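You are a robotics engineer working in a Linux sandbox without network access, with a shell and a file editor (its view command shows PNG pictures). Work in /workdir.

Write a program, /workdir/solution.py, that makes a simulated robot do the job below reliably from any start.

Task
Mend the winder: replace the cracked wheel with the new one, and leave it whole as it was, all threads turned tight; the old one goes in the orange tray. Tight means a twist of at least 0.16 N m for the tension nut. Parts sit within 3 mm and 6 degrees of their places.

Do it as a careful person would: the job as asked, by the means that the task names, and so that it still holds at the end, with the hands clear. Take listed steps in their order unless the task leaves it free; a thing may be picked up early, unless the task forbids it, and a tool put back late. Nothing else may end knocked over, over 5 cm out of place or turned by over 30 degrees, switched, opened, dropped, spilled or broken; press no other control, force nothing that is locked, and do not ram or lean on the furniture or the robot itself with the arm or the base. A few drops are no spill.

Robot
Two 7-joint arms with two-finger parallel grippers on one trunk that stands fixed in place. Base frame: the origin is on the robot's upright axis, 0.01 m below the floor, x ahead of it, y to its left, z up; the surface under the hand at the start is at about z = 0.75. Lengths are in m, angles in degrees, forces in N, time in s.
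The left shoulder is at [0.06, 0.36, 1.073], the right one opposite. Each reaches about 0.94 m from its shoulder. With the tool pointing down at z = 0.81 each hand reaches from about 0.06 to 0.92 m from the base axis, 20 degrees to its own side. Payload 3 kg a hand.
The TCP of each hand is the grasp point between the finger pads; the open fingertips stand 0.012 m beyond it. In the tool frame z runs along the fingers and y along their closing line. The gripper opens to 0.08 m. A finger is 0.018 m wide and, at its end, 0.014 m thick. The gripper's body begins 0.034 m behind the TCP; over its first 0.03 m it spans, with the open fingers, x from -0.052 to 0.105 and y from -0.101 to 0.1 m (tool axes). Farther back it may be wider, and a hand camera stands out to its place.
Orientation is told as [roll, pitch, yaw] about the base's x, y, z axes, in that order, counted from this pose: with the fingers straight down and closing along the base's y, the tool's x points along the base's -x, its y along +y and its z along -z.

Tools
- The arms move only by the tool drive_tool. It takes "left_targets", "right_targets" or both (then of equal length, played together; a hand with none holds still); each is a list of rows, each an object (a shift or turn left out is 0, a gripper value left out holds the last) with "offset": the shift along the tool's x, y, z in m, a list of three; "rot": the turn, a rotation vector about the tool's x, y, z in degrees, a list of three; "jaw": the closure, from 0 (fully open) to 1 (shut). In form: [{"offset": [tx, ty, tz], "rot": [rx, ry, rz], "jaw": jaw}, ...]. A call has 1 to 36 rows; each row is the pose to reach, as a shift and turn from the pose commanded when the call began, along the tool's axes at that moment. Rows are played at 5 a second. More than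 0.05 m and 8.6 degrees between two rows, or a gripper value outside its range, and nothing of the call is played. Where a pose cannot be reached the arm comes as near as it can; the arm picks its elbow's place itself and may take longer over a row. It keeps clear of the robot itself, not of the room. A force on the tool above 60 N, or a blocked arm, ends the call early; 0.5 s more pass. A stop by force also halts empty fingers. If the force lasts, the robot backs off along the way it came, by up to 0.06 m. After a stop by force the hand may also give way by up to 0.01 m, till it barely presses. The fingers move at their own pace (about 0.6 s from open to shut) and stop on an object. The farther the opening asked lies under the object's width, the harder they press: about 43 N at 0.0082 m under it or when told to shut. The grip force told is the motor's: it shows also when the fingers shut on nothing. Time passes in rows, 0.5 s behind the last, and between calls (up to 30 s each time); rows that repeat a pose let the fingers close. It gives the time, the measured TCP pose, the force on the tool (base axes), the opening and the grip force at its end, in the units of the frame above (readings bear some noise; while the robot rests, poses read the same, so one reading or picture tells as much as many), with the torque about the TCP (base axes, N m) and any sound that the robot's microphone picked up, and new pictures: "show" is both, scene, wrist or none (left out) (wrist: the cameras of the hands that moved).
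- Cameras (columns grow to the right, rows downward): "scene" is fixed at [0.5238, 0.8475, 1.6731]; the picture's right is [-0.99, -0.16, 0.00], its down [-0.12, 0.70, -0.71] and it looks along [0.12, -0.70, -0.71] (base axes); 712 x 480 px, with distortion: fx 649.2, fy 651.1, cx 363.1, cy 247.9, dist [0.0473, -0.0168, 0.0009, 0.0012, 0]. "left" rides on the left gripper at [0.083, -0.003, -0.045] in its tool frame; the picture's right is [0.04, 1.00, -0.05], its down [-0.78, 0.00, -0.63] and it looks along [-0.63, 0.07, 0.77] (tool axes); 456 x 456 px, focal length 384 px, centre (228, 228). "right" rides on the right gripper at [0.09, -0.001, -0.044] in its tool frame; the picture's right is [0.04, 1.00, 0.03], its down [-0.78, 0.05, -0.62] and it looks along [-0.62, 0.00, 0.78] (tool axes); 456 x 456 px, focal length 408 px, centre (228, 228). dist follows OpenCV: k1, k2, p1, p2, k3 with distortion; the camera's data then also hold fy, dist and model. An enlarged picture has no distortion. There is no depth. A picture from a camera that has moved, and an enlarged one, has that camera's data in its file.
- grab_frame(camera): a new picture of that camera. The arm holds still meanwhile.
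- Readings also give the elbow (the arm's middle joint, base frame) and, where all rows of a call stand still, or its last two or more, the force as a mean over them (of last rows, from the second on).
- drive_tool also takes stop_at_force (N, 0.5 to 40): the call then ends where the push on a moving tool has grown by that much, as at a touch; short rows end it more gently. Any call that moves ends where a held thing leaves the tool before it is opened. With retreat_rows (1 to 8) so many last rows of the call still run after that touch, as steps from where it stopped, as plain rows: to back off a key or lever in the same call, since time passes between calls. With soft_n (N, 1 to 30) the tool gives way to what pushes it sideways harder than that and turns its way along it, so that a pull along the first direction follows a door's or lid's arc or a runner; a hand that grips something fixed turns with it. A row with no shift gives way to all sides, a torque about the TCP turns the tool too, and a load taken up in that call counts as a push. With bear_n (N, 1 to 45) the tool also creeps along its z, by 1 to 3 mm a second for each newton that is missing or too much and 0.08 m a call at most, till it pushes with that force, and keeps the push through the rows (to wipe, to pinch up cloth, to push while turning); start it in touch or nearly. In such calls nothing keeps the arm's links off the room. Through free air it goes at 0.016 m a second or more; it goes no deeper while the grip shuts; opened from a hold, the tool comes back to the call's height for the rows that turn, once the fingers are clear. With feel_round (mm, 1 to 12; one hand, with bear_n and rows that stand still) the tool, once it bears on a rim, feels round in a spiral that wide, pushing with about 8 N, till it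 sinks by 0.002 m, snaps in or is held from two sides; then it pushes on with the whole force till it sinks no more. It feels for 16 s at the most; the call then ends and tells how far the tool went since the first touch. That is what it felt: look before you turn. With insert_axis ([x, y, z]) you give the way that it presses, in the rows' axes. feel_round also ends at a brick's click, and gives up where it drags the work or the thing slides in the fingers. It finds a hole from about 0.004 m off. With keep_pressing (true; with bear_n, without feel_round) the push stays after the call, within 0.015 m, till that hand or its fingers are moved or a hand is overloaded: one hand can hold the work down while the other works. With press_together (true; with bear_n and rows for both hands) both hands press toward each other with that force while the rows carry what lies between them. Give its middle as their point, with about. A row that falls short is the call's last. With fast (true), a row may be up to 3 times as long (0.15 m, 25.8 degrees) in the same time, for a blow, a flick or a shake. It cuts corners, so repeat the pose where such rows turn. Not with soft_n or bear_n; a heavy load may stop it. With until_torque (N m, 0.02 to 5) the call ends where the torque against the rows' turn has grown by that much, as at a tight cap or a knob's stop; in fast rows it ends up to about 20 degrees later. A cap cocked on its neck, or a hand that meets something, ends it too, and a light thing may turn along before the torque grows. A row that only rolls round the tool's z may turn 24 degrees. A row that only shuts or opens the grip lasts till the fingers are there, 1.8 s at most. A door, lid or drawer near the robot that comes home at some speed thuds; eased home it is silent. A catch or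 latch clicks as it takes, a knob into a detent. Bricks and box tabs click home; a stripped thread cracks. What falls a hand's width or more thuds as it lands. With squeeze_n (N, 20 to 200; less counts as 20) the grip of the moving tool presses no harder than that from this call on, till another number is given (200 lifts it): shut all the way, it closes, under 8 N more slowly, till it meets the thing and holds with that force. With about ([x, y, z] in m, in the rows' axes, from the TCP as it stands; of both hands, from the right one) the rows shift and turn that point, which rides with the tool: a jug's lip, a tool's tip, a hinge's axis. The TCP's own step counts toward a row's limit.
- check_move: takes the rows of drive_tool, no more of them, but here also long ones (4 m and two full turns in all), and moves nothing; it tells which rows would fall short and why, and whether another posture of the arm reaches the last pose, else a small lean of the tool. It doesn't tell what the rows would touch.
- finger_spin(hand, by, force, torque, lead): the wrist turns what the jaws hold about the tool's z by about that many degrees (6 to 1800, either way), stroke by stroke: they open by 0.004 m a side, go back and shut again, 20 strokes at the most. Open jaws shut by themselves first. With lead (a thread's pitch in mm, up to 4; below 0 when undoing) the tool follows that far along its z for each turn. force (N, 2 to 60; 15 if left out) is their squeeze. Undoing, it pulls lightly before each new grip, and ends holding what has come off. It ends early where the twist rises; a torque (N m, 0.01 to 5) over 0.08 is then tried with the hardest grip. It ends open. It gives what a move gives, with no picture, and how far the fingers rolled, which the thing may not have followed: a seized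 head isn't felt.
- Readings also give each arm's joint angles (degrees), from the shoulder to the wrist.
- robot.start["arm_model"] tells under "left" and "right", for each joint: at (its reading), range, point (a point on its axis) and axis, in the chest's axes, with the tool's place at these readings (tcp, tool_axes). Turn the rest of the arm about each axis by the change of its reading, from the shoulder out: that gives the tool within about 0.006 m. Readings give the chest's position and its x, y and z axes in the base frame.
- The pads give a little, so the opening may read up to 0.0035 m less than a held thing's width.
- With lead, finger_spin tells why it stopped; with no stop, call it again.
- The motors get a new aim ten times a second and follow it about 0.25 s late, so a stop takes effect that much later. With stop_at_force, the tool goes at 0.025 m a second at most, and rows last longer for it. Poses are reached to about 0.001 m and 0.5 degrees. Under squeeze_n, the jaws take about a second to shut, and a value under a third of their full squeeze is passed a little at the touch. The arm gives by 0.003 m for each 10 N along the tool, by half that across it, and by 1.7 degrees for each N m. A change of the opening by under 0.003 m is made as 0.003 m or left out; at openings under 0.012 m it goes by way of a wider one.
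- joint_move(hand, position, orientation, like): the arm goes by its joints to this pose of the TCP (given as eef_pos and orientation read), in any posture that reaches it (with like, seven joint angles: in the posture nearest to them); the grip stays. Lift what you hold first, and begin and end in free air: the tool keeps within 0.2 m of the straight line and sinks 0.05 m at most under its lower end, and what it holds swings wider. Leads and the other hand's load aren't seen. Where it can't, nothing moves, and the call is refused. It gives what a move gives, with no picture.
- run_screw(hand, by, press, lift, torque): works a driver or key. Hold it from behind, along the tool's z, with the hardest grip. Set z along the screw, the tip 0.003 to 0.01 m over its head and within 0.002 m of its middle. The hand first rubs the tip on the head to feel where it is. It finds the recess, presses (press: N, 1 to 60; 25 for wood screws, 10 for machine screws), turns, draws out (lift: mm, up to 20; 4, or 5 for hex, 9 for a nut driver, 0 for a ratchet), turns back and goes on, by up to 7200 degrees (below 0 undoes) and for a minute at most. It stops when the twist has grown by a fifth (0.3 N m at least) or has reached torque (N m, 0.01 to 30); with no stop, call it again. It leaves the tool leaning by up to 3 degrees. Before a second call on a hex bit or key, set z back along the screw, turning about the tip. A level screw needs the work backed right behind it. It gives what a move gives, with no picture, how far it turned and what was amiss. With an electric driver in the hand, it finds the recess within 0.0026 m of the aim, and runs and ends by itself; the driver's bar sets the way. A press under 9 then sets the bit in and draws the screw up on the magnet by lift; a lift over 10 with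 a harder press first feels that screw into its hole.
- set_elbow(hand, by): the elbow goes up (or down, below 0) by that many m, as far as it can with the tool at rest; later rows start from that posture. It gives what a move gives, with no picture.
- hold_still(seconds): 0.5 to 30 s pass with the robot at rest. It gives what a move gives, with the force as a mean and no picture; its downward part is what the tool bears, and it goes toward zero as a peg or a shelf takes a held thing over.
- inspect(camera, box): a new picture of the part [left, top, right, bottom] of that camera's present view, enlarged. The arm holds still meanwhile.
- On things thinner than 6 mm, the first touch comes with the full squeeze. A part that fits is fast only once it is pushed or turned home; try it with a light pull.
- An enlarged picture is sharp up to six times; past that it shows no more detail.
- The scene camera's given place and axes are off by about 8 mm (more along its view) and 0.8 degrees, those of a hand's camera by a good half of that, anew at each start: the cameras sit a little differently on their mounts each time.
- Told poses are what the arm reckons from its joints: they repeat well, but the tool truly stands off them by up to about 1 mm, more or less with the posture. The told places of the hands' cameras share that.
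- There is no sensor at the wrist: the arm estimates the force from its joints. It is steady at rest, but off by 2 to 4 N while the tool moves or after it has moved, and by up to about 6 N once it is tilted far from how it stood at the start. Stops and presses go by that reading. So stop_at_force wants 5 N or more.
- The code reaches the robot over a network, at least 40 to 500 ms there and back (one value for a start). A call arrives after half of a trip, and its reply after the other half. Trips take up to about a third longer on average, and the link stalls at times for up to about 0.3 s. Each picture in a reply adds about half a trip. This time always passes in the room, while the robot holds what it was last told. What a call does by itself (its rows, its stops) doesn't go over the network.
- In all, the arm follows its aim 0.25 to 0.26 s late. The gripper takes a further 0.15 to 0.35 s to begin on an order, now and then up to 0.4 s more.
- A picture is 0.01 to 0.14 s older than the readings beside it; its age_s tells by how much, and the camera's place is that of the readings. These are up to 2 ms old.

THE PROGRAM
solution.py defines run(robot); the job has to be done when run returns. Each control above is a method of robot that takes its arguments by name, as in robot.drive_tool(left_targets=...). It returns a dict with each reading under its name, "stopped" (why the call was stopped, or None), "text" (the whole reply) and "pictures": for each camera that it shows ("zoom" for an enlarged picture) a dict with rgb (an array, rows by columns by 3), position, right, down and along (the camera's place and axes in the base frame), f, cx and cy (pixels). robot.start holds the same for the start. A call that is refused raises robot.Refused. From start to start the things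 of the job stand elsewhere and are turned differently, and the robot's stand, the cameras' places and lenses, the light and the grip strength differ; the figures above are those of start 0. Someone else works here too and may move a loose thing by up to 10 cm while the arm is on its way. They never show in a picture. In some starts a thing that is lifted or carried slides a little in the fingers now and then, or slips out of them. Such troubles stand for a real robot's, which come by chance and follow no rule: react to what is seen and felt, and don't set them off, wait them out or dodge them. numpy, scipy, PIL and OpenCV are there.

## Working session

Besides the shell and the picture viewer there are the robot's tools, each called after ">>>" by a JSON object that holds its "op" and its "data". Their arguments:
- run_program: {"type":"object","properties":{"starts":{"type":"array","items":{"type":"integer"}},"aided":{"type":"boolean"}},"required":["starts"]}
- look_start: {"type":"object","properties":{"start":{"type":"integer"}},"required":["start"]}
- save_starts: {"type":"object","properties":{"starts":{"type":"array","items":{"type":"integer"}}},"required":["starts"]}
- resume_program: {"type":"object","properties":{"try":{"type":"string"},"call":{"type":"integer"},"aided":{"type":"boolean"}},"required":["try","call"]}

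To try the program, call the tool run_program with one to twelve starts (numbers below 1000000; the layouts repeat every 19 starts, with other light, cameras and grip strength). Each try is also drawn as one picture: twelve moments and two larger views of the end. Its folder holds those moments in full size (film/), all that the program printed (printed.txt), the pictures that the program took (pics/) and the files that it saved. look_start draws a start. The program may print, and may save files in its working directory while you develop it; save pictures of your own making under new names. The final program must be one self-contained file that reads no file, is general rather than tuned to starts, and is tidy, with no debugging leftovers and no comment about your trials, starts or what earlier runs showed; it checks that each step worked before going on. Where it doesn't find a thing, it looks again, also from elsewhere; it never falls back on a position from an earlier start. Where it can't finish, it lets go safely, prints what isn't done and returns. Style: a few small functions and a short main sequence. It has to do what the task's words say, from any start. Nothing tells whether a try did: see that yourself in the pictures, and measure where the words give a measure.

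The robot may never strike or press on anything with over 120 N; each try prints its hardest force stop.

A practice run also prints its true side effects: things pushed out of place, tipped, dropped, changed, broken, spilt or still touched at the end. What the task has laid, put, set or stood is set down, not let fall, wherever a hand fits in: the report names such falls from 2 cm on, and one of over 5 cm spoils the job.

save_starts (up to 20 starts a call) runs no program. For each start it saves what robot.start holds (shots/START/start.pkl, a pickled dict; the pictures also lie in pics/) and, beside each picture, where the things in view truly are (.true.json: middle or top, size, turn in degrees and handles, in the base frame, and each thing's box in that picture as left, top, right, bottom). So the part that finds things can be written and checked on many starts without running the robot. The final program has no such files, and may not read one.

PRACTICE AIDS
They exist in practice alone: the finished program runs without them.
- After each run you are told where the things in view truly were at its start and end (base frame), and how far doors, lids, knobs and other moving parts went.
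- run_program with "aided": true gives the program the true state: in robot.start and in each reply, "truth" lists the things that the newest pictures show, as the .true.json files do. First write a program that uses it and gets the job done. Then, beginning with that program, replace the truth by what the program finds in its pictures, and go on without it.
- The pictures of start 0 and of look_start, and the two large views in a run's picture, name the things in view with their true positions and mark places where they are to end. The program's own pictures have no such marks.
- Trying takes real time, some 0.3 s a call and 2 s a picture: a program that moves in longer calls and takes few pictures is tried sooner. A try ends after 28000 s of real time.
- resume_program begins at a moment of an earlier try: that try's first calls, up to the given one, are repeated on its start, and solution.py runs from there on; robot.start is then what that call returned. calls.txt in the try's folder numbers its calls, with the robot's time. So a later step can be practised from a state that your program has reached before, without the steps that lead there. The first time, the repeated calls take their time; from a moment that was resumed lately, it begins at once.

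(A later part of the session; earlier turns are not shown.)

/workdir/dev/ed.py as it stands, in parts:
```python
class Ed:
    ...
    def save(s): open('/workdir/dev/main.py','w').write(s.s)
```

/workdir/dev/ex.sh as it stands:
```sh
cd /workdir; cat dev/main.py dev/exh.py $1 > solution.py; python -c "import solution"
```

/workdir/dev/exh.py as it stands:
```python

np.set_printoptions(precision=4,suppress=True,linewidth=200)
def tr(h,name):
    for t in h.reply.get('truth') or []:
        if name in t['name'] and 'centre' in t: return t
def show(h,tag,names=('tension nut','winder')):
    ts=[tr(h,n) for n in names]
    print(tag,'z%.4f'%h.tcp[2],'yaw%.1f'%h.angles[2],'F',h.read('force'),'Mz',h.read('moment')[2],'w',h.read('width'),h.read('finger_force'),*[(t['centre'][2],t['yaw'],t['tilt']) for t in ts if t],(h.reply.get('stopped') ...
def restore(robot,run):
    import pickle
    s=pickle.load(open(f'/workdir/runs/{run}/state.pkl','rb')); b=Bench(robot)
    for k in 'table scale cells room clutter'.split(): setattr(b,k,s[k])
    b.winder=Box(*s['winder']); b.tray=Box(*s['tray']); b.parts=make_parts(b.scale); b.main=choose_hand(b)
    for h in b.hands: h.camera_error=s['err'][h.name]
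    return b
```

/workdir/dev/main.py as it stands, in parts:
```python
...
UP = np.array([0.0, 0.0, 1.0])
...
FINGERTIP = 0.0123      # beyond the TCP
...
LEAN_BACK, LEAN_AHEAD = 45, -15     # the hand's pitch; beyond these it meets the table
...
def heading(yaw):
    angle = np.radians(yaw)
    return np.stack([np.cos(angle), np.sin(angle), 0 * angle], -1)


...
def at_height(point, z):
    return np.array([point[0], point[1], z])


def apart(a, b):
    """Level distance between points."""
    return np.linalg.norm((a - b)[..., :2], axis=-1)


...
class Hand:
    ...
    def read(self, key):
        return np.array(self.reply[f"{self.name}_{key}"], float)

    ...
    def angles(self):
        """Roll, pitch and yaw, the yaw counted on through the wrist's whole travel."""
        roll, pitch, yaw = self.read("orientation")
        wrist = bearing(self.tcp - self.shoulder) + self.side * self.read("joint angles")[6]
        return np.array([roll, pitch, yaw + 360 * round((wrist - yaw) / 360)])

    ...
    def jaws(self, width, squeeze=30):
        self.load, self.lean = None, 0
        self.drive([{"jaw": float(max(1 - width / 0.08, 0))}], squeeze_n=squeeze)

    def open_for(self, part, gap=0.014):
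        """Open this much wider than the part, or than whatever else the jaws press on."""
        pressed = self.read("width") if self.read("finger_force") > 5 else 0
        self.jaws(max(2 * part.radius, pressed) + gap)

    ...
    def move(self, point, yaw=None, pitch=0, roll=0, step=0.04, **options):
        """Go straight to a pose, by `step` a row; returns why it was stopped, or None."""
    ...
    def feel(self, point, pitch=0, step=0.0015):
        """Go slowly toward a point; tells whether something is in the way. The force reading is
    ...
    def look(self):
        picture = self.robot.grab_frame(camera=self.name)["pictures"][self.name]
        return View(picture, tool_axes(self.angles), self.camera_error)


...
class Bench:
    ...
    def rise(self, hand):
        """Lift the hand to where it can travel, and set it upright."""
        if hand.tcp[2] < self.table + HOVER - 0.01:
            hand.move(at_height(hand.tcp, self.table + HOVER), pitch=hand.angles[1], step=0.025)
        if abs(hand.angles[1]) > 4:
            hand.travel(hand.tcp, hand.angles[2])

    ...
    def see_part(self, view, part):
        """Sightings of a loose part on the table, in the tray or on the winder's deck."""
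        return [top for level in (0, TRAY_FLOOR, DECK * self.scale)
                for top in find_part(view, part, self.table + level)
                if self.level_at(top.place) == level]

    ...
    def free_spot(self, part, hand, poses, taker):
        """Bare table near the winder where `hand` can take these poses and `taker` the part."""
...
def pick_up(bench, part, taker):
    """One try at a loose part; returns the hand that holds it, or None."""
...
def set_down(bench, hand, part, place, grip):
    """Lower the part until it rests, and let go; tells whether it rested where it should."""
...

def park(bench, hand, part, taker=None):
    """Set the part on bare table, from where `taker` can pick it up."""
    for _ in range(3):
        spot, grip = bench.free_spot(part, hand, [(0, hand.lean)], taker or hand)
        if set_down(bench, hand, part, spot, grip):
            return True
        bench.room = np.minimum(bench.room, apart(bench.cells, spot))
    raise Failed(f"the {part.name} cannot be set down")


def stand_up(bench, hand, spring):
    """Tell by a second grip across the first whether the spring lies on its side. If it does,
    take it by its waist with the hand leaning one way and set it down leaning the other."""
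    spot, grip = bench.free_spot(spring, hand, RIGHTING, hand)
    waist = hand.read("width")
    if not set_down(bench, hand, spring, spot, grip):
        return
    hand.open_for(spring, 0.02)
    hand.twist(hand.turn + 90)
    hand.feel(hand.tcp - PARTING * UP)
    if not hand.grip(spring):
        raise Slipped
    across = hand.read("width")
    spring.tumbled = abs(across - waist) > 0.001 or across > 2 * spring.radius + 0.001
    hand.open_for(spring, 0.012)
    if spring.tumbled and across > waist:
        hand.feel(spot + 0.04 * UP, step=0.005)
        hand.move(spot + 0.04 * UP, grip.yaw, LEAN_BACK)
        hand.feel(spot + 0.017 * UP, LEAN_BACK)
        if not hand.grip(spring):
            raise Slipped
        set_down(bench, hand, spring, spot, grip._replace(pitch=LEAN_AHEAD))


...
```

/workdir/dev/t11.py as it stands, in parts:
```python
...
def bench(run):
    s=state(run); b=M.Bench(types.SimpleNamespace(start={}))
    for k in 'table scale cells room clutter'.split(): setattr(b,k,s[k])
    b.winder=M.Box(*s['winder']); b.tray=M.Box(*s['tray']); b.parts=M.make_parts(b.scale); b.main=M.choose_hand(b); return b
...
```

View /workdir/dev/m.png

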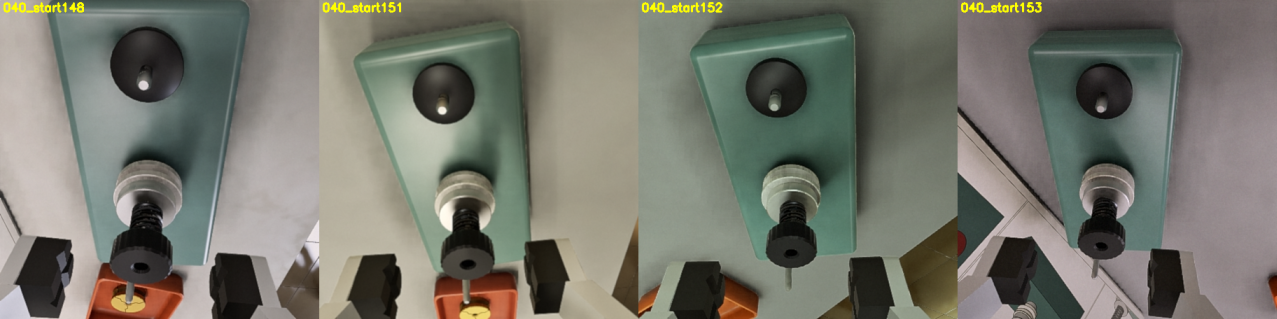

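```bash
cd /workdir && ls runs/040_start155 runs/040_start155/film; python -c "
from PIL import Image
import glob
for p in sorted(glob.glob('runs/040_start155/film/*'))[-5:]: print(p, Image.open(p).size)
"; cat dev/harness.py
```

```text
runs/040_start155:
calls.txt
film
film.png
pics
printed.txt
solution.py

runs/040_start155/film:
00_0s.png
01_19s.png
02_43s.png
03_72s.png
04_90s.png
05_108s.png
06_128s.png
07_150s.png
08_177s.png
09_219s.png
10_258s.png
11_288s.png
runs/040_start155/film/07_150s.png (640, 400)
runs/040_start155/film/08_177s.png (640, 400)
runs/040_start155/film/09_219s.png (640, 400)
runs/040_start155/film/10_258s.png (640, 400)
runs/040_start155/film/11_288s.png (640, 400)

# ======== dev harness (not part of the final program)
import time as _time, sys as _sys, traceback as _tb
_run=run
def run(robot):
    L=open('log.txt','w'); np.set_printoptions(precision=4,suppress=True,linewidth=200); G=_run.__globals__; st={'t':0,'d':0,'n':0,'truth':{},'b':None}
    rng=np.random.default_rng(int(abs(sum(robot.start['left_eef_pos']))*1e4)+SEED)
    def log(*a): print('%5.1f #%d'%(st['t'],st['n']),' '*st['d'],*a,file=L,flush=True)
    def short(x):
        if isinstance(x,Hand): return x.name
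        if isinstance(x,Part): return x.name.split()[-1]+('' if x.place is None else str(x.place))
        if isinstance(x,(Bench,View)): return ''
        if callable(x): return x.__name__
        if isinstance(x,np.ndarray): return str(x) if x.size<7 else ''
        if isinstance(x,(float,np.floating)): return '%.4g'%x
        if isinstance(x,(tuple,list)): return '('+' '.join(short(i) for i in x[:6])+')'
        return str(x)
    def wrap(o,n):
        f=o[n] if isinstance(o,dict) else getattr(o,n)
        def g(*a,**k):
            if isinstance(a[0],Bench): st['b']=a[0]
            log('>',n,*map(short,a)); st['d']+=1
            try: r=f(*a,**k)
            except Exception as e: st['d']-=1; log('!',n,repr(e)); raise
            st['d']-=1; log('<',n,short(r)[:200]); return r
        g.__name__=n
        if isinstance(o,dict): o[n]=g
        else: setattr(o,n,g)
    for n in 'explore triangulate nearest_sighting choose_hand touch_table comes_off unscrew take_off pick_up release set_down park lay_in_tray slide_down start_thread fit_spring calibrate screw_on bring let_go stand_up tighten turn_over hub_is_up spring_is_centred side_shift'.split():
        if n in G: wrap(G,n)
    for n in 'search free_spot'.split(): wrap(Bench,n)
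    if INJECT==-1:
        pk=G['park']
        def park1(b,h,p,*a):
            if p is b.parts.nut and not st.get('flipped'): st['flipped']=1; G['turn_over'](b,h,p); return True
            return pk(b,h,p,*a)
        G['park']=park1
    for n in ('MENDING','CENTRING'): G[n]=[(a,b,G[c.__name__]) for a,b,c in G[n]]
    sb=G['stays_behind']
    def sb1(low,high,point,radius,bias=1):
        rise,radii=high.eye-low.eye,np.linspace(0.002,radius,21); log('STAY',rise,*['%.1f'%np.std(high.rings(p,radii)-low.rings(point,radii)) for p in (point,high.eye+(point-low.eye)@low.axes.T@high.axes)]); return sb(low,high,point,radius,bias)
    G['stays_behind']=sb1
    class R:
        start=robot.start; Refused=robot.Refused
        def __getattr__(s,n):
            def f(**k):
                if INJECT and n=='drive_tool' and len(k)==1 and st['b']:
                    key=list(k)[0]; h=st['b'].hands[key[0]=='r']; rows=k[key]
                    if h.load and len(rows)>4 and 'offset' in rows[0] and st.get(h.load.name,0)<INJECT and rng.random()<0.17:
                        j=rng.integers(1,len(rows)-1); rows=[dict(x) for x in rows]+[dict(rows[-1]) for _ in range(4)]
                        rows[max(j-1,0)]['jaw']=float(1-(h.read('width')+.008)/.08); k={key:rows[:j+3]}; st[h.load.name]=st.get(h.load.name,0)+1; log('INJECT',h.load.name)
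                r=getattr(robot,n)(**k); st['n']+=1; st['t']=r.get('t',st['t'])
                if st['t']>(2600)+robot.start.get('t',0): raise RuntimeError('dev time limit')
                if n=='drive_tool':
                    h='left' if 'left_targets' in k else 'right'; b=st['b']; p=np.array(r[h+'_eef_pos'])
                    ex=[l[:150] for l in r['text'].split('\n') if not l.startswith(('t:','left_','right_','chest','right joints','left joints','stops so'))]
                    ex=['TOUCH' if 'changed by as much' in l else 'TORQUE' if 'torque grew' in l else l for l in ex]
                    log('  .',h[0],len(k[h+'_targets']),' '.join('%s=%s'%(a[:5],v) for a,v in k.items() if 'targets' not in a),'%.4f %.4f h%.4f'%(p[0],p[1],p[2]-(b.table if b else 0)),r[h+'_orientation'],'F',r[h+'_force'],'Mz',r[h+'_moment'][2],'w',r[h+'_width'],r[h+'_finger_force'],'q',*np.round(r[h+'_joint angles']).astype(int),*ex)
                for t in r.get('truth') or []:
                    if 'centre' in t and any(w in t['name'] for w in('wheel','tension','pressure','winder','tray')):
                        o=st['truth'].get(t['name']); v=(t['centre'],t['yaw'],t['tilt'])
                        if o is None or np.linalg.norm(np.subtract(o[0],v[0]))>0.0009 or abs(o[1]-v[1])>1.5 or o[2]!=v[2]: log('  TRUE',t['name'],*v,t['foot_top_z']); st['truth'][t['name']]=v
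                return r
            return f
    t0=_time.process_time()
    try: _run(R())
    except Exception: _tb.print_exc(file=L); raise
    finally:
        b=st['b']; log('END cpu %.0f'%(_time.process_time()-t0),'table',short(b.table),'scale',short(b.scale),[h.camera_error for h in b.hands],short(b.winder))
        import pickle; pickle.dump(dict(table=b.table,scale=b.scale,cells=b.cells,room=b.room,clutter=b.clutter,winder=b.winder and tuple(b.winder),tray=b.tray and tuple(b.tray),err={h.name:h.camera_error for h in b.hands}),open('state.pkl','wb'))
```

```bash
cd /workdir && python -c "
from PIL import Image
a=[Image.open('runs/040_start155/film/'+n).convert('RGB') for n in ('10_258s.png','11_288s.png')]
m=Image.new('RGB',(1280,400)); m.paste(a[0],(0,0)); m.paste(a[1],(640,0)); m.save('dev/m.png')"
```

```text
(no output)
```

View /workdir/dev/m.png

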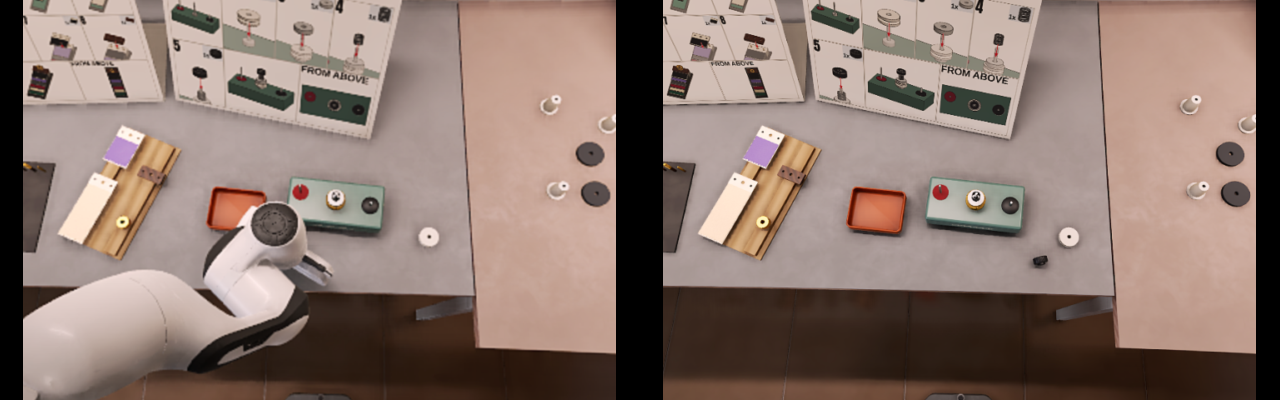

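```bash
cd /workdir && for d in 042 043 044; do echo == $d; tail -n 14 runs/${d}_start155/calls.txt; cat runs/${d}_start155/printed.txt | head -8; done; grep -n "> set_down" -A12 runs/041_start155/log.txt | cut -c1-170 | head -30
```

```text
== 042
138 220.8 s drive_tool
139 223.7 s drive_tool
140 227.1 s drive_tool
141 230.5 s drive_tool
142 235.4 s drive_tool
143 237.0 s drive_tool
144 238.0 s drive_tool
145 240.4 s drive_tool
146 243.8 s drive_tool
147 246.7 s drive_tool
148 250.1 s drive_tool
149 251.8 s drive_tool
150 253.8 s drive_tool
151 256.2 s drive_tool
[([0.501, 0.039, 0.755], 180)] [0.4989 0.0393 0.7607] [ 0.1  0.1 27.4] 0.7465
Traceback (most recent call last):
  File "solution.py", line 1249, in run
    try: _run(R())
== 043
132 207.8 s drive_tool
133 207.9 s grab_frame
134 212.9 s drive_tool
135 214.5 s drive_tool
136 216.5 s drive_tool
137 219.1 s drive_tool
138 221.5 s drive_tool
139 224.5 s drive_tool
140 227.8 s drive_tool
141 231.2 s drive_tool
142 236.2 s drive_tool
143 237.8 s drive_tool
144 237.8 s grab_frame
145 237.9 s grab_frame
left [0.6169, 0.0045, 1.0466] [-89.5, 44.8, 0.3] [0.2, -5.2, 0.4] 0.0283 26.8
right [0.6159, -0.0052, 1.0458] [89.8, -44.8, 0.4] [-1.5, -0.6, -3.1] 0.0279 27.1
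[([0.617, 0.001, 1.047], 180.0, 90)]
[([0.617, 0.001, 1.047], 180.0, 90)]
== 044
141 231.2 s drive_tool
142 236.2 s drive_tool
143 237.8 s drive_tool
144 238.9 s drive_tool
145 241.5 s drive_tool
146 244.9 s drive_tool
147 247.7 s drive_tool
148 251.0 s drive_tool
149 252.8 s drive_tool
150 254.8 s drive_tool
151 260.4 s drive_tool
152 261.7 s drive_tool
153 261.8 s grab_frame
154 261.9 s grab_frame
left [0.5568, 0.0661, 0.7586] [0.0, -0.2, -30.7] [0.4, 0.7, 0.1] 0.0283 26.6
right [0.3856, -0.4804, 1.1207] [0.0, 0.2, 0.0] [-0.7, -0.9, 0.5] 0.0428 0.1
[([0.558, 0.065, 0.757], 166.0, 1)]
[([0.558, 0.065, 0.757], 166.0, 1)]
194:183.6 #117   > set_down  right nut [0.556  0.066  0.7465] (0.015 -4.342 0)
195-189.8 #118      . r 28  0.5559 0.0655 h0.1448 [-0.2, 0.3, -4.0] F [-0.5, -0.1, 1.3] Mz -0.08 w 0.0281 27.7 q 21 33 22 103 -16 48 54
196-189.8 #118      TRUE tension nut [0.557, 0.066, 0.887] 100.0 0 [0.879, 0.895]
197-191.8 #119      . r 7  0.5564 0.0662 h0.0436 [-0.2, -0.2, -4.4] F [0.1, -0.6, 1.1] Mz -0.02 w 0.0281 27.5 q 24 43 18 101 -20 38 58
198-191.8 #119      TRUE tension nut [0.557, 0.066, 0.786] 99.0 0 [0.778, 0.794]
199-197.3 #120      . r 28 stop_=6 0.5561 0.0664 h0.0124 [0.2, -0.1, -4.4] F [0.3, -0.5, 1.8] Mz -0.02 w 0.0281 27.6 q 24 47 18 100 -22 36 59 TOUCH
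200-197.3 #120      TRUE tension nut [0.557, 0.066, 0.755] 99.0 0 [0.747, 0.763]
201-198.6 #121      . r 7 stop_=6 0.5561 0.0669 h0.0124 [0.2, -0.1, -4.4] F [0.3, -0.4, 1.5] Mz -0.08 w 0.0281 27.5 q 24 47 18 100 -22 36 59 TOUCH
202-198.6 #121      TRUE tension nut [0.557, 0.067, 0.755] 99.0 0 [0.747, 0.763]
203-198.6 #121    > release right nut[0.556  0.066  0.7465] 0
204-199.8 #122       . r 1 squee=30 0.5561 0.0669 h0.0124 [0.2, -0.1, -4.4] F [0.4, -0.3, 1.6] Mz -0.08 w 0.0372 0.1 q 24 47 18 100 -22 36 59
205-200.9 #124       . r 2  0.5559 0.0662 h0.0173 [0.2, -0.1, -4.4] F [0.5, -0.3, 1.4] Mz -0.26 w 0.0372 0.1 q 24 46 18 100 -22 36 58
206-200.9 #125     STAY [-0.0002 -0.0005  0.0047] 38.6 52.1
--
226:216.8 #133   > set_down  right spring [ 0.772  -0.174   0.7465] (0.01435 -0.3595 0)
227-218.8 #134      . r 6  0.7724 -0.1742 h0.1448 [-0.2, -0.1, -0.1] F [-0.5, -0.7, 1.8] Mz -0.04 w 0.0168 27.0 q 2 46 17 78 -15 58 22
228-218.8 #134      TRUE tension spring [0.773, -0.174, 0.887] -86.0 0 [0.877, 0.896]
229-220.6 #135      . r 6  0.7716 -0.1735 h0.0455 [0.3, 0.1, -0.6] F [-1.6, -0.5, 1.9] Mz 0.06 w 0.0168 27.3 q 4 56 15 77 -16 50 23
230-220.6 #135      TRUE tension spring [0.772, -0.174, 0.787] -86.0 0 [0.778, 0.797]
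231-226.2 #136      . r 28 stop_=6 0.7728 -0.1737 h0.0146 [-0.2, 0.1, -0.6] F [-1.7, 0.5, 1.9] Mz -0.04 w 0.0168 27.2 q 5 59 14 74 -16 48 23 TOUCH
232-226.2 #136      TRUE tension spring [0.773, -0.174, 0.756] -86.0 0 [0.747, 0.766]
233-227.7 #137      . r 8 stop_=6 0.7724 -0.1735 h0.0146 [-0.2, 0.1, -0.6] F [-1.8, 0.4, 2.1] Mz 0.04 w 0.0168 27.5 q 5 59 14 75 -16 48 23 TOUCH
234-227.7 #137    > release right spring[ 0.772  -0.174   0.7465] 0
235-228.8 #138       . r 1 squee=30 0.7724 -0.1735 h0.0145 [-0.2, 0.1, -0.6] F [-1.9, 0.4, 1.9] Mz 0.04 w 0.0248 0.0 q 5 59 14 75 -16 48 23
236-229.9 #140       . r 2  0.7721 -0.1734 h0.0196 [0.3, 0.1, -0.6] F [-1.7, -0.3, 1.8] Mz -0.33 w 0.0248 0.0 q 4 59 14 75 -16 48 23
237-229.9 #141     STAY [-0.0002 -0.0004  0.0049] 76.0 66.4
238-229.9 #141    < release None
--
256:247.2 #149   > set_down  right disc [ 0.692  -0.214   0.7465] (0.015 73.01 0)
257-250.2 #150      . r 12  0.6912 -0.2139 h0.1447 [0.0, -0.2, 72.5] F [-0.3, 0.4, 0.9] Mz -0.02 w 0.0328 27.4 q -15 34 31 104 -22 48 -46
```

```bash
cd /workdir && for d in runs/*; do if [ -f $d/log.txt ]; then n=$(grep -c "INJECT" $d/log.txt); s=$(grep -c "^.\{0,14\}! [a-z_]* Slipped" $d/log.txt); p=$(grep -h "Stopped" $d/printed.txt | cut -c1-70); if [ "$n" != 0 ] || [ -n "$p" ]; then echo "$(basename $d) inj=$n $p"; fi; fi; done
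```

```text
014_start17 inj=0 Stopped: the pressure disc could not be brought to its place. Not done
014_start4 inj=0 Stopped: the new wheel could not be brought to its place. Not done: fi
015_start17 inj=0 Stopped: the nut does not come tight. Not done: screw the nut tight.
015_start4 inj=0 Stopped: the nut does not come tight. Not done: screw the nut tight.
015_start5 inj=0 Stopped: the nut does not come tight. Not done: screw the nut tight.
019_start2 inj=0 Stopped: the tension nut could not be brought to its place. Not done: 
019_start8 inj=0 Stopped: the tension nut could not be brought to its place. Not done: 
022_start13 inj=0 Stopped: the new wheel could not be brought to its place. Not done: fi
022_start19 inj=0 Stopped: the tension spring could not be brought to its place. Not don
023_start42 inj=0 Stopped: the tension spring could not be brought to its place. Not don
025_start13 inj=3 Stopped: the cracked wheel is not to be seen within reach. Not done: p
025_start48 inj=3 
025_start49 inj=3 
025_start50 inj=2 
025_start52 inj=1 
025_start53 inj=3 
025_start54 inj=2 
025_start55 inj=3 
025_start56 inj=1 
025_start57 inj=4 
029_start58 inj=0 Stopped: the tension nut cannot be passed from hand to hand. Not done:
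031_start104 inj=0 Stopped: the cracked wheel is not to be seen within reach. Not done: p
035_start114 inj=0 Stopped: the tension nut clings to the fingers. Not done: take off the
035_start118 inj=0 Stopped: the tension spring is not to be seen within reach. Not done: 
035_start122 inj=0 Stopped: the tension nut clings to the fingers. Not done: take off the
035_start123 inj=0 Stopped: the tension spring clings to the fingers. Not done: take off 
037_start12 inj=2 
037_start15 inj=2 
037_start17 inj=2 
037_start2 inj=2 
037_start7 inj=2 
041_start151 inj=0 Stopped: the new wheel could not be brought to its place. Not done: fi
041_start155 inj=0 Stopped: the cracked wheel could not be brought to its place. Not done
```

```bash
cd /workdir && cat dev/lg.py; grep -n "bring\|Slipped\|lay_in_tray\|pick_up\|take_off\|TRUE cracked" runs/041_start155/log.txt | sed -n 1,90p | cut -c1-150
```

```text
import sys,re
run,a,b=sys.argv[1],float(sys.argv[2]),float(sys.argv[3]); mode=sys.argv[4] if len(sys.argv)>4 else ''
for l in open(f'/workdir/runs/{run}/log.txt'):
    m=re.match(r'\s*([\d.]+) #',l)
    if m and not a<=float(m[1])<=b: continue
    if 'leaflet' in l: continue
    if 'q' in mode and re.search(r' \. [lr] ',l): continue
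    if 't' not in mode and 'TRUE' in l: continue
    if 'comes_off' in l and 'True' not in l or '> search' in l or '> free_spot' in l: continue
    if 'j' not in mode: l=re.sub(r' q( -?\d+){7}','',l)
    l=re.sub(r' +',' ',l.rstrip()).replace(', ',',').replace('squee=','sq').replace('stop_=','st')
    print(l[:190])
8:  2.5 #1     TRUE cracked wheel [0.667, -0.032, 0.807] -96.0 0 [0.801, 0.814]
57: 67.0 #46  > bring  nut park
58: 67.0 #46   > take_off  nut
73: 79.2 #54       TRUE cracked wheel [0.666, -0.032, 0.807] -96.0 0 [0.801, 0.814]
82: 81.7 #56       TRUE cracked wheel [0.667, -0.032, 0.807] -96.0 0 [0.801, 0.814]
88: 84.4 #57       TRUE cracked wheel [0.667, -0.031, 0.807] -96.0 0 [0.801, 0.814]
97: 90.2 #61       TRUE cracked wheel [0.666, -0.032, 0.807] -96.0 0 [0.801, 0.814]
118:108.0 #72        TRUE cracked wheel [0.665, -0.032, 0.807] -96.0 0 [0.801, 0.814]
128:115.1 #76       TRUE cracked wheel [0.666, -0.032, 0.807] -96.0 0 [0.801, 0.814]
191:183.6 #117   < take_off right
209:200.9 #125  < bring None
210:200.9 #125  > bring  spring park
211:200.9 #125   > take_off  spring
223:216.8 #133   < take_off right
240:229.9 #141  < bring None
241:229.9 #141  > bring  disc park
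242:229.9 #141   > take_off  disc
253:247.2 #149   < take_off right
270:261.6 #157  < bring None
271:261.6 #157  > bring  wheel lay_in_tray
272:261.6 #157   > take_off  wheel
282:281.1 #165      TRUE cracked wheel [0.665, -0.032, 0.88] -96.0 0 [0.873, 0.887]
283:281.1 #165   < take_off right
285:283.2 #166     TRUE cracked wheel [0.628, 0.149, 0.914] -44.0 0 [0.907, 0.921]
293:286.5 #168       TRUE cracked wheel [0.765, -0.246, 0.879] -76.0 0 [0.872, 0.886]
295:288.3 #169       TRUE cracked wheel [0.765, -0.246, 0.784] -77.0 0 [0.777, 0.791]
297:293.6 #170       TRUE cracked wheel [0.764, -0.246, 0.754] -77.0 0 [0.747, 0.761]
299:295.0 #171       TRUE cracked wheel [0.765, -0.246, 0.754] -77.0 0 [0.747, 0.761]
307:297.2 #175   > pick_up  wheel[ 0.764  -0.246   0.7465] right
318:312.0 #185      TRUE cracked wheel [0.764, -0.245, 0.878] -77.0 0 [0.872, 0.885]
319:312.0 #185   < pick_up right
321:315.0 #186     TRUE cracked wheel [0.627, 0.152, 0.914] -43.0 0 [0.907, 0.921]
329:318.3 #188       TRUE cracked wheel [0.764, -0.247, 0.879] -77.0 0 [0.872, 0.886]
331:320.0 #189       TRUE cracked wheel [0.765, -0.246, 0.784] -77.0 0 [0.777, 0.791]
333:325.4 #190       TRUE cracked wheel [0.765, -0.246, 0.754] -77.0 0 [0.747, 0.761]
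335:326.8 #191       TRUE cracked wheel [0.765, -0.245, 0.754] -77.0 0 [0.747, 0.761]
338:328.0 #192        TRUE cracked wheel [0.765, -0.246, 0.754] -77.0 0 [0.747, 0.761]
344:329.1 #195   > pick_up  wheel[ 0.764  -0.246   0.7465] right
355:343.9 #205      TRUE cracked wheel [0.764, -0.246, 0.878] -77.0 0 [0.871, 0.885]
356:343.9 #205   < pick_up right
358:347.1 #206     TRUE cracked wheel [0.629, 0.153, 0.915] -44.0 0 [0.908, 0.922]
366:350.4 #208       TRUE cracked wheel [0.765, -0.247, 0.88] -77.0 1 [0.873, 0.887]
368:352.1 #209       TRUE cracked wheel [0.766, -0.246, 0.783] -76.0 0 [0.776, 0.79]
370:357.4 #210       TRUE cracked wheel [0.766, -0.246, 0.754] -76.0 0 [0.747, 0.761]
372:358.9 #211       TRUE cracked wheel [0.765, -0.246, 0.754] -76.0 0 [0.747, 0.761]
375:360.0 #212        TRUE cracked wheel [0.765, -0.247, 0.754] -77.0 0 [0.747, 0.761]
381:361.1 #215   > pick_up  wheel[ 0.764  -0.246   0.7465] right
391:374.4 #224      TRUE cracked wheel [0.765, -0.246, 0.754] -77.0 0 [0.747, 0.761]
393:376.4 #225      TRUE cracked wheel [0.765, -0.245, 0.879] -77.0 0 [0.872, 0.886]
394:376.4 #225   < pick_up right
396:379.3 #226     TRUE cracked wheel [0.628, 0.152, 0.914] -44.0 0 [0.907, 0.921]
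398:379.3 #227      TRUE cracked wheel [0.628, 0.152, 0.915] -44.0 0 [0.908, 0.922]
405:382.6 #228       TRUE cracked wheel [0.767, -0.246, 0.881] -67.0 0 [0.874, 0.888]
407:384.4 #229       TRUE cracked wheel [0.765, -0.245, 0.784] -68.0 0 [0.777, 0.791]
409:389.9 #230       TRUE cracked wheel [0.766, -0.246, 0.754] -68.0 0 [0.747, 0.761]
411:391.4 #231       TRUE cracked wheel [0.765, -0.246, 0.754] -68.0 0 [0.747, 0.761]
414:392.5 #232        TRUE cracked wheel [0.766, -0.246, 0.754] -68.0 0 [0.747, 0.761]
420:393.6 #235  ! bring Failed('the cracked wheel could not be brought to its place')
```

```bash
cd /workdir && grep -n "Slipped" runs/041_start151/log.txt | head -3; n=$(grep -n "Slipped" runs/041_start151/log.txt | head -1 | cut -d: -f1); sed -n "$((n-16)),$((n+6))p" runs/041_start151/log.txt | cut -c1-230
```

```text
410:414.0 #198   ! slide_down Slipped()
393.4 #188  > bring  wheel[ 0.4511 -0.0534  0.7488] fit
393.4 #188   > pick_up  wheel[ 0.4511 -0.0534  0.7488] right
396.5 #189      . r 7  0.4509 -0.0531 h0.1444 [-0.3, -0.1, 22.8] F [1.2, 1.3, -0.4] Mz -0.02 w 0.0467 0.1 q 11 9 27 138 -8 34 21
398.2 #190      . r 1 squee=30 0.4509 -0.0530 h0.1444 [-0.3, 0.0, 22.8] F [1.2, 1.3, -0.6] Mz -0.04 w 0.0506 0.0 q 11 9 27 138 -8 34 21
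398.2 #190    > search  right new wheel within_reach [ 0.4511 -0.0534  0.7488]
398.2 #191    < search ([ 0.4579 -0.0521  0.762 ] 0.01945 0.9809 light 1)
400.4 #192      . r 2  0.4575 -0.0521 h0.1455 [0.4, -0.1, 23.3] F [0.3, 0.8, 0.0] Mz -0.04 w 0.0506 0.0 q 10 10 27 137 -7 34 20
402.4 #193      . r 5  0.4582 -0.0519 h0.0730 [-0.1, 0.0, 22.8] F [-0.6, 2.2, 0.7] Mz 0.1 w 0.0506 0.0 q 14 21 21 136 -17 26 27
408.1 #195      . r 20 stop_=6 0.4579 -0.0517 h0.0187 [-0.1, 0.0, 22.8] F [-0.6, 0.9, -0.3] Mz 0.01 w 0.0506 0.1 q 17 29 17 134 -25 20 33
409.8 #196      . r 1 squee=30 0.4578 -0.0517 h0.0188 [-0.1, 0.0, 22.8] F [-0.2, 1.1, -0.3] Mz 0.02 w 0.0368 26.8 q 17 29 17 134 -25 20 33
412.1 #197      . r 7  0.4573 -0.0523 h0.1452 [-0.1, 0.0, 22.8] F [-1.0, 1.3, 0.2] Mz 0.08 w 0.0368 27.0 q 9 10 28 137 -9 35 21
412.1 #197      TRUE new wheel [0.457, -0.052, 0.882] 40.0 0 [0.875, 0.888]
412.1 #197   < pick_up right
412.1 #197   > slide_down  right wheel[ 0.4579 -0.0521  0.7488]
414.0 #198      . r 4  0.5247 -0.1194 h0.2046 [0.2, 0.0, 10.6] F [0.6, 1.7, -0.7] Mz -0.01 w 0.0301 0.0 q 3 6 24 131 -3 44 19 heard: thud stopped in row 4 (right hand): the held thing left the tool; the commanded pose is now the m
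414.0 #198      TRUE new wheel [0.453, -0.139, 0.77] -161.0 132 [0.747, 0.794]
414.0 #198   ! slide_down Slipped()
416.3 #199     . r 1 squee=30 0.5246 -0.1194 h0.2046 [0.2, 0.0, 10.6] F [0.5, 1.9, -0.8] Mz -0.01 w 0.0509 0.0 q 3 6 24 131 -3 44 19 heard: thud, thud
416.3 #199     TRUE new wheel [0.159, -0.27, 0.015] 33.0 180 [0.009, 0.022]
416.3 #199   > take_off  wheel
417.7 #200      . r 2  0.5246 -0.1194 h0.2046 [0.2, 0.0, 10.6] F [0.5, 1.6, -0.7] Mz -0.01 w 0.0509 0.1 q 3 6 24 131 -3 44 19
417.7 #200    > search  right winder see_winder [ 0.5537 -0.1141  0.7945]
417.7 #201    < search ([ 0.5535 -0.1137  0.7945] 10.39 [0.0915 0.1932])
```

```bash
cd /workdir; sed -n '1,30p;283,294p;319,330p' runs/041_start155/log.txt | cut -c1-210
```

```text
  0.0 #0  > explore 
  2.5 #1     . r 9  0.3849 -0.4802 h0.3749 [0.0, 0.1, -0.1] F [-0.6, 0.7, 0.4] Mz -0.12 w 0.08 0.0 q -5 -39 -12 147 -8 72 -12
  2.5 #1     TRUE bobbin winder [0.667, -0.032, 0.8] -96.0 0 [0.747, 0.853]
  2.5 #1     TRUE new wheel [0.602, -0.227, 0.754] 111.0 0 [0.747, 0.761]
  2.5 #1     TRUE pressure disc [0.667, -0.032, 0.818] -96.0 0 [0.814, 0.823]
  2.5 #1     TRUE tension spring [0.667, -0.032, 0.832] -96.0 0 [0.823, 0.842]
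  2.5 #1     TRUE tension nut [0.667, -0.032, 0.85] -96.0 0 [0.842, 0.858]
  2.5 #1     TRUE cracked wheel [0.667, -0.032, 0.807] -96.0 0 [0.801, 0.814]
  2.5 #1     TRUE orange tray [0.654, 0.175, 0.76] -96.0 0 [0.747, 0.773]
  4.9 #2     . l 9  0.3848 0.4004 h0.3752 [-0.1, -0.1, 0.1] F [0.5, -0.1, -0.2] Mz 0.05 w 0.08 0.1 q -1 -43 -5 150 -3 73 -4
  7.0 #4     . l 7  0.3843 0.1993 h0.3746 [0.0, 0.0, 0.0] F [1.0, -0.7, 0.7] Mz 0.01 w 0.08 0.0 q 9 -37 14 145 9 71 18
  8.9 #6     . l 6  0.3851 0.0002 h0.3738 [0.3, 0.1, -0.3] F [0.4, 0.9, 1.4] Mz 0.28 w 0.08 0.1 q 13 -15 32 125 8 68 41
 10.9 #8     . l 6  0.5800 0.0009 h0.3757 [0.0, 0.0, 0.2] F [0.4, -0.7, 0.1] Mz 0.17 w 0.08 0.1 q 9 15 29 94 -7 73 40
 12.8 #10     . l 6  0.5802 0.2001 h0.3746 [-0.2, -0.1, 0.1] F [0.4, 0.1, 0.6] Mz 0.09 w 0.08 0.1 q -3 -3 20 114 1 68 16
 14.8 #12     . l 6  0.5805 0.4003 h0.3746 [-0.1, -0.1, 0.1] F [0.9, 0.0, -1.7] Mz 0.14 w 0.08 0.1 q -12 -6 7 119 1 68 -5
 16.9 #14     . l 7  0.3850 0.4803 h0.3759 [0.0, -0.1, 0.0] F [0.0, -1.5, 0.2] Mz 0.11 w 0.08 0.1 q -19 -38 -1 147 -1 71 -20
 18.3 #15     . r 4  0.3851 -0.3990 h0.3756 [0.0, 0.1, -0.1] F [-0.5, -0.9, 1.8] Mz -0.11 w 0.08 0.1 q -1 -42 -5 149 -3 73 -4
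 20.2 #17     . r 6  0.3840 -0.2001 h0.3740 [0.0, -0.4, 0.3] F [-1.2, 0.4, 1.4] Mz -0.08 w 0.08 0.1 q 9 -37 14 145 9 71 18
 22.2 #19     . r 7  0.3847 -0.0006 h0.3754 [0.0, 0.1, 0.2] F [-1.6, 0.3, 3.0] Mz -0.11 w 0.08 0.0 q 13 -15 32 125 9 68 41
 24.3 #21     . r 6  0.5812 -0.0011 h0.3748 [-0.1, 0.2, -0.3] F [-1.3, -1.0, 2.0] Mz -0.09 w 0.08 0.0 q 9 15 29 93 -8 74 40
 26.3 #23     . r 6  0.5793 -0.2002 h0.3751 [0.1, 0.1, -0.2] F [-1.1, 0.2, 2.4] Mz -0.04 w 0.08 0.1 q -3 -3 20 114 1 68 16
 28.3 #25     . r 6  0.5810 -0.3994 h0.3751 [0.0, -0.3, 0.0] F [-1.1, -0.1, 1.7] Mz -0.13 w 0.08 0.0 q -12 -6 8 119 1 67 -5
 28.3 #26   > nearest_sighting  (     ) winder any_winder
 28.3 #26   < nearest_sighting ([ 0.6678 -0.0348  0.7913] -10.25 [0.0941 0.1987])
 28.3 #26   > nearest_sighting  (     ) tray see_tray
 28.3 #26   < nearest_sighting ([0.6573 0.175  0.749 ] 84.29 [0.1169 0.0871])
 28.3 #26   > nearest_sighting  (     ) new wheel <lambda>
 28.3 #26   < nearest_sighting ([ 0.6039 -0.2312  0.7586] 0.01988 0.9747 light 1)
 28.3 #26   > choose_hand 
 28.3 #26   < choose_hand right
281.1 #165   < take_off right
283.2 #166     . r 8  0.6275 0.1491 h0.1793 [-0.3, -0.3, 41.5] F [-2.1, 0.8, 1.8] Mz -0.05 w 0.0391 27.8 q 26 51 26 66 -22 67 10
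283.2 #166     TRUE cracked wheel [0.628, 0.149, 0.914] -44.0 0 [0.907, 0.921]
283.2 #166   > search  right tray see_tray [0.6567 0.1752 0.7505]
283.2 #167   < search ([0.6568 0.1787 0.7505] 84.81 [0.1127 0.088 ])
283.2 #167   > park  right wheel right
283.2 #167    > free_spot  wheel right ((0 0)) right
283.2 #167    < free_spot ([ 0.764  -0.246   0.7465] (0.015 9.198 0))
283.2 #167    > set_down  right wheel [ 0.764  -0.246   0.7465] (0.015 9.198 0)
286.5 #168       . r 12  0.7651 -0.2463 h0.1446 [0.1, 0.3, 9.6] F [-1.3, -0.3, 2.1] Mz -0.03 w 0.0391 27.2 q -5 42 18 85 -14 55 7
286.5 #168       TRUE cracked wheel [0.765, -0.246, 0.879] -76.0 0 [0.872, 0.886]
288.3 #169       . r 6  0.7645 -0.2459 h0.0492 [0.0, -0.1, 9.1] F [-0.7, 0.3, 0.2] Mz -0.1 w 0.0391 27.2 q -4 51 17 85 -18 47 10
312.0 #185   < pick_up right
315.0 #186     . r 12  0.6262 0.1515 h0.1798 [0.0, 0.2, 42.4] F [-0.8, 0.5, 2.0] Mz -0.04 w 0.0389 26.7 q 25 52 27 65 -23 68 10
315.0 #186     TRUE cracked wheel [0.627, 0.152, 0.914] -43.0 0 [0.907, 0.921]
315.0 #186   > search  right tray see_tray [0.6568 0.1787 0.7505]
315.0 #187   < search ([0.6568 0.1788 0.7505] 84.81 [0.1129 0.0881])
315.0 #187   > park  right wheel[ 0.7633 -0.2455  0.7465] right
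315.0 #187    > free_spot  wheel[ 0.7633 -0.2455  0.7465] right ((0 0)) right
315.0 #187    < free_spot ([ 0.764  -0.246   0.7465] (0.015 9.198 0))
315.0 #187    > set_down  right wheel[ 0.7633 -0.2455  0.7465] [ 0.764  -0.246   0.7465] (0.015 9.198 0)
318.3 #188       . r 12  0.7634 -0.2473 h0.1445 [0.0, -0.1, 9.0] F [-1.4, -0.9, 3.0] Mz -0.05 w 0.0389 27.1 q -5 42 18 86 -15 54 8
318.3 #188       TRUE cracked wheel [0.764, -0.247, 0.879] -77.0 0 [0.872, 0.886]
320.0 #189       . r 6  0.7638 -0.2453 h0.0496 [0.0, -0.1, 9.0] F [-0.6, 0.4, 1.3] Mz -0.11 w 0.0389 27.7 q -3 51 15 85 -16 46 9
```

```bash
cd /workdir && python - <<'E'
s=open('dev/main.py').read()
old=s[s.index('def park(bench'):s.index('def stand_up(')]
new='''def lay_flat(bench, hand, part):
    """Let go of a part that stands on its rim, and stroke over it so that it topples."""
    part.place = at_height(hand.tcp, bench.table)
    over, ahead = part.place + UP * (part.height + FINGERTIP + 0.005), heading(hand.angles[2])
    hand.open_for(part)
    hand.feel(over - 0.03 * ahead, step=0.003)
    hand.jaws(0)
    hand.feel(over + 0.01 * ahead)


def park(bench, hand, part, taker=None):
    """Set the part on bare table, from where `taker` can pick it up. If it touches down too high
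    at every spot, it has tilted in the fingers."""
    for _ in range(3):
        spot, grip = bench.free_spot(part, hand, [(0, hand.lean)], taker or hand)
        if set_down(bench, hand, part, spot, grip):
            break
        bench.room = np.minimum(bench.room, apart(bench.cells, spot))
    else:
        lay_flat(bench, hand, part)
    return True


'''
open('dev/main.py','w').write(s.replace(old,new))
E
cat > dev/e11.py <<'E'
def run(robot):
    b=restore(robot,'041_start155'); h=b.hands[1]; n=b.parts.nut; h.load=n
    w=b.parts.new_wheel; w.place=np.array([0.602,-0.227,b.table])
    def tt(tag,p):
        print(tag,h.tcp-[0,0,b.table],h.angles,h.read('width'),[(t['centre'],t['tilt']) for t in robot.grab_frame(camera='right')['truth'] if p.name in t['name']])
    park(b,h,n)
    for p in (n,w):
        for _ in range(4):
            if pick_up(b,p,h): break
        spot,g=b.free_spot(p,h,((0,0),(0,LEAN_BACK),(0,LEAN_AHEAD)),h)
        set_down(b,h,p,spot,g); h.open_for(p)
        h.move(spot+0.06*UP); h.move(spot+0.06*UP,g.yaw,55)
        h.feel(spot+0.018*UP+0.006*heading(g.yaw),55); print(h.grip(p)); tt('gripped',p)
        h.move(spot+0.07*UP,g.yaw,55); h.move(spot+0.07*UP,g.yaw,-28); h.feel(spot+0.01*UP,-28); tt('tilted',p)
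        h.open_for(p); h.move(spot+0.07*UP,g.yaw,-28); h.move(spot+0.09*UP,g.yaw); tt('released',p)
        t=[t for t in robot.grab_frame(camera='right')['truth'] if p.name in t['name']][0]
        print('seen',b.see_part(h.look(),p))
        h.feel(np.array(t['centre'])+0.009*UP,step=0.003); print(h.grip(p)); tt('regripped',p)
        try:
            b.rise(h); park(b,h,p)
        except Slipped: print('slipped')
        b.rise(h); tt('parked',p); print(p.place)
        for _ in range(4):
            if pick_up(b,p,h): tt('picked',p); print(p.inverted); park(b,h,p); break
E
sh dev/ex.sh dev/e11.py
```

```text
(no output)
```

>>> {"op": "resume_program", "data": {"try": "041_start155", "call": 117, "aided": true}}

```text
start 155: the program crashed; ended at 523 s after 187 calls; force stops 0; side effects: none; picture: runs/045_start155/film.png
truly, at the start (base frame, m): bobbin winder middle [0.667, -0.032, 0.8], turned -96.0 degrees; new wheel middle [0.602, -0.227, 0.754], turned 111.0 degrees; pressure disc middle [0.667, -0.032, 0.818], turned -96.0 degrees; tension spring middle [0.667, -0.032, 0.832], turned -96.0 degrees; tension nut middle [0.667, -0.032, 0.85], turned -96.0 degrees; cracked wheel middle [0.667, -0.032, 0.807], turned -96.0 degrees; orange tray top [0.654, 0.175, 0.751], turned -96.0 degrees; orange tray middle [0.654, 0.175, 0.76], turned -96.0 degrees; binding nut middle [0.623, 0.404, 0.77], turned -113.0 degrees; binding strip middle [0.729, 0.36, 0.766], turned -113.0 degrees; card rest middle [0.697, 0.42, 0.755], turned -113.0 degrees; cream cotton swatch middle [0.657, 0.483, 0.764], turned -113.0 degrees; purple lining swatch middle [0.794, 0.426, 0.764], turned -113.0 degrees; leaflet middle [0.969, 0.089, 0.889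], turned -102.0 degrees
truly, at the end (base frame, m): bobbin winder middle [0.666, -0.032, 0.8], turned -96.0 degrees; new wheel middle [0.574, -0.157, 0.766], turned 111.0 degrees; pressure disc middle [0.666, -0.032, 0.818], turned -96.0 degrees; tension spring middle [0.666, -0.032, 0.832], turned -96.0 degrees; tension nut middle [0.549, 0.002, 0.755], turned 79.0 degrees; cracked wheel middle [0.666, -0.032, 0.807], turned -96.0 degrees; orange tray top [0.654, 0.175, 0.751], turned -96.0 degrees; binding nut middle [0.623, 0.404, 0.77], turned -113.0 degrees; cream cotton swatch middle [0.657, 0.483, 0.764], turned -113.0 degrees; card rest middle [0.697, 0.42, 0.755], turned -113.0 degrees; binding strip middle [0.729, 0.36, 0.766], turned -113.0 degrees; purple lining swatch middle [0.794, 0.426, 0.764], turned -113.0 degrees; orange tray middle [0.654, 0.175, 0.76], turned -96.0 degrees; swatch book back middle [0.663, 0.614, 0.769], turned -93.0 degrees
True
gripped [ 0.7483 -0.2117  0.0177] [  0.   55.2 -92.2] 0.0279 [([0.749, -0.207, 0.755], 0)]
tilted [ 0.7481 -0.2055  0.021 ] [ -0.1 -28.2 -92.3] 0.0279 [([0.748, -0.214, 0.762], 83)]
released [ 0.7479 -0.2065  0.0896] [  0.   -0.1 -92.4] 0.0428 [([0.749, -0.213, 0.761], 90)]
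seen []
True
regripped [ 0.7488 -0.2126  0.0238] [  0.   -0.1 -92.4] 0.0277 [([0.749, -0.213, 0.761], 90)]
parked [ 0.6949 -0.2049  0.145 ] [ 0.   0.  73.2] 0.0 [([0.701, -0.187, 0.755], 0)]
[ 0.6919 -0.2137  0.7465]
picked [ 0.7004 -0.1868  0.1456] [ 0.  -0.2 90.1] 0.0288 [([0.701, -0.186, 0.886], 0)]
False
True
gripped [ 0.7468 -0.2435  0.0177] [  0.   55.5 -95. ] 0.0384 [([0.748, -0.239, 0.754], 0)]
tilted [ 0.748  -0.2382  0.0237] [ -0.1 -28.1 -94.9] 0.038 [([0.748, -0.248, 0.767], 88)]
released [ 0.7479 -0.2377  0.0897] [  0.    0.  -94.7] 0.0531 [([0.75, -0.248, 0.767], 90)]
seen []
True
regripped [ 0.7498 -0.2481  0.0294] [  0.   -0.1 -94.7] 0.0378 [([0.75, -0.248, 0.766], 90)]
parked [ 0.5586 -0.1633  0.1451] [ 0.1  0.2 21.4] 0.0 [([0.574, -0.157, 0.766], 90)]
[ 0.5487 -0.166   0.7465]
Traceback (most recent call last):
  File "solution.py", line 1213, in run
    if pick_up(b,p,h): tt('picked',p); print(p.inverted); park(b,h,p); break
       ~~~~~~~^^^^^^^
  File "solution.py", line 856, in pick_up
    top = bench.search(hand, part.name, within_reach, expected)
  File "solution.py", line 560, in search
    raise Failed(f"the {name} is not to be seen within reach")
<run_path>.Failed: the new wheel is not to be seen within reach
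```

```bash
cd /workdir && python - <<'E'
s=open('dev/main.py').read()
old='''    over, ahead = part.place + UP * (part.height + FINGERTIP + 0.005), heading(hand.angles[2])
'''
new='''    over = part.place + UP * (FINGERTIP + max(2 * part.radius - 0.004, part.height + 0.004))
    ahead = heading(hand.angles[2])
'''
assert old in s
open('dev/main.py','w').write(s.replace(old,new))
E
sh dev/ex.sh dev/e11.py
```

```text
(no output)
```

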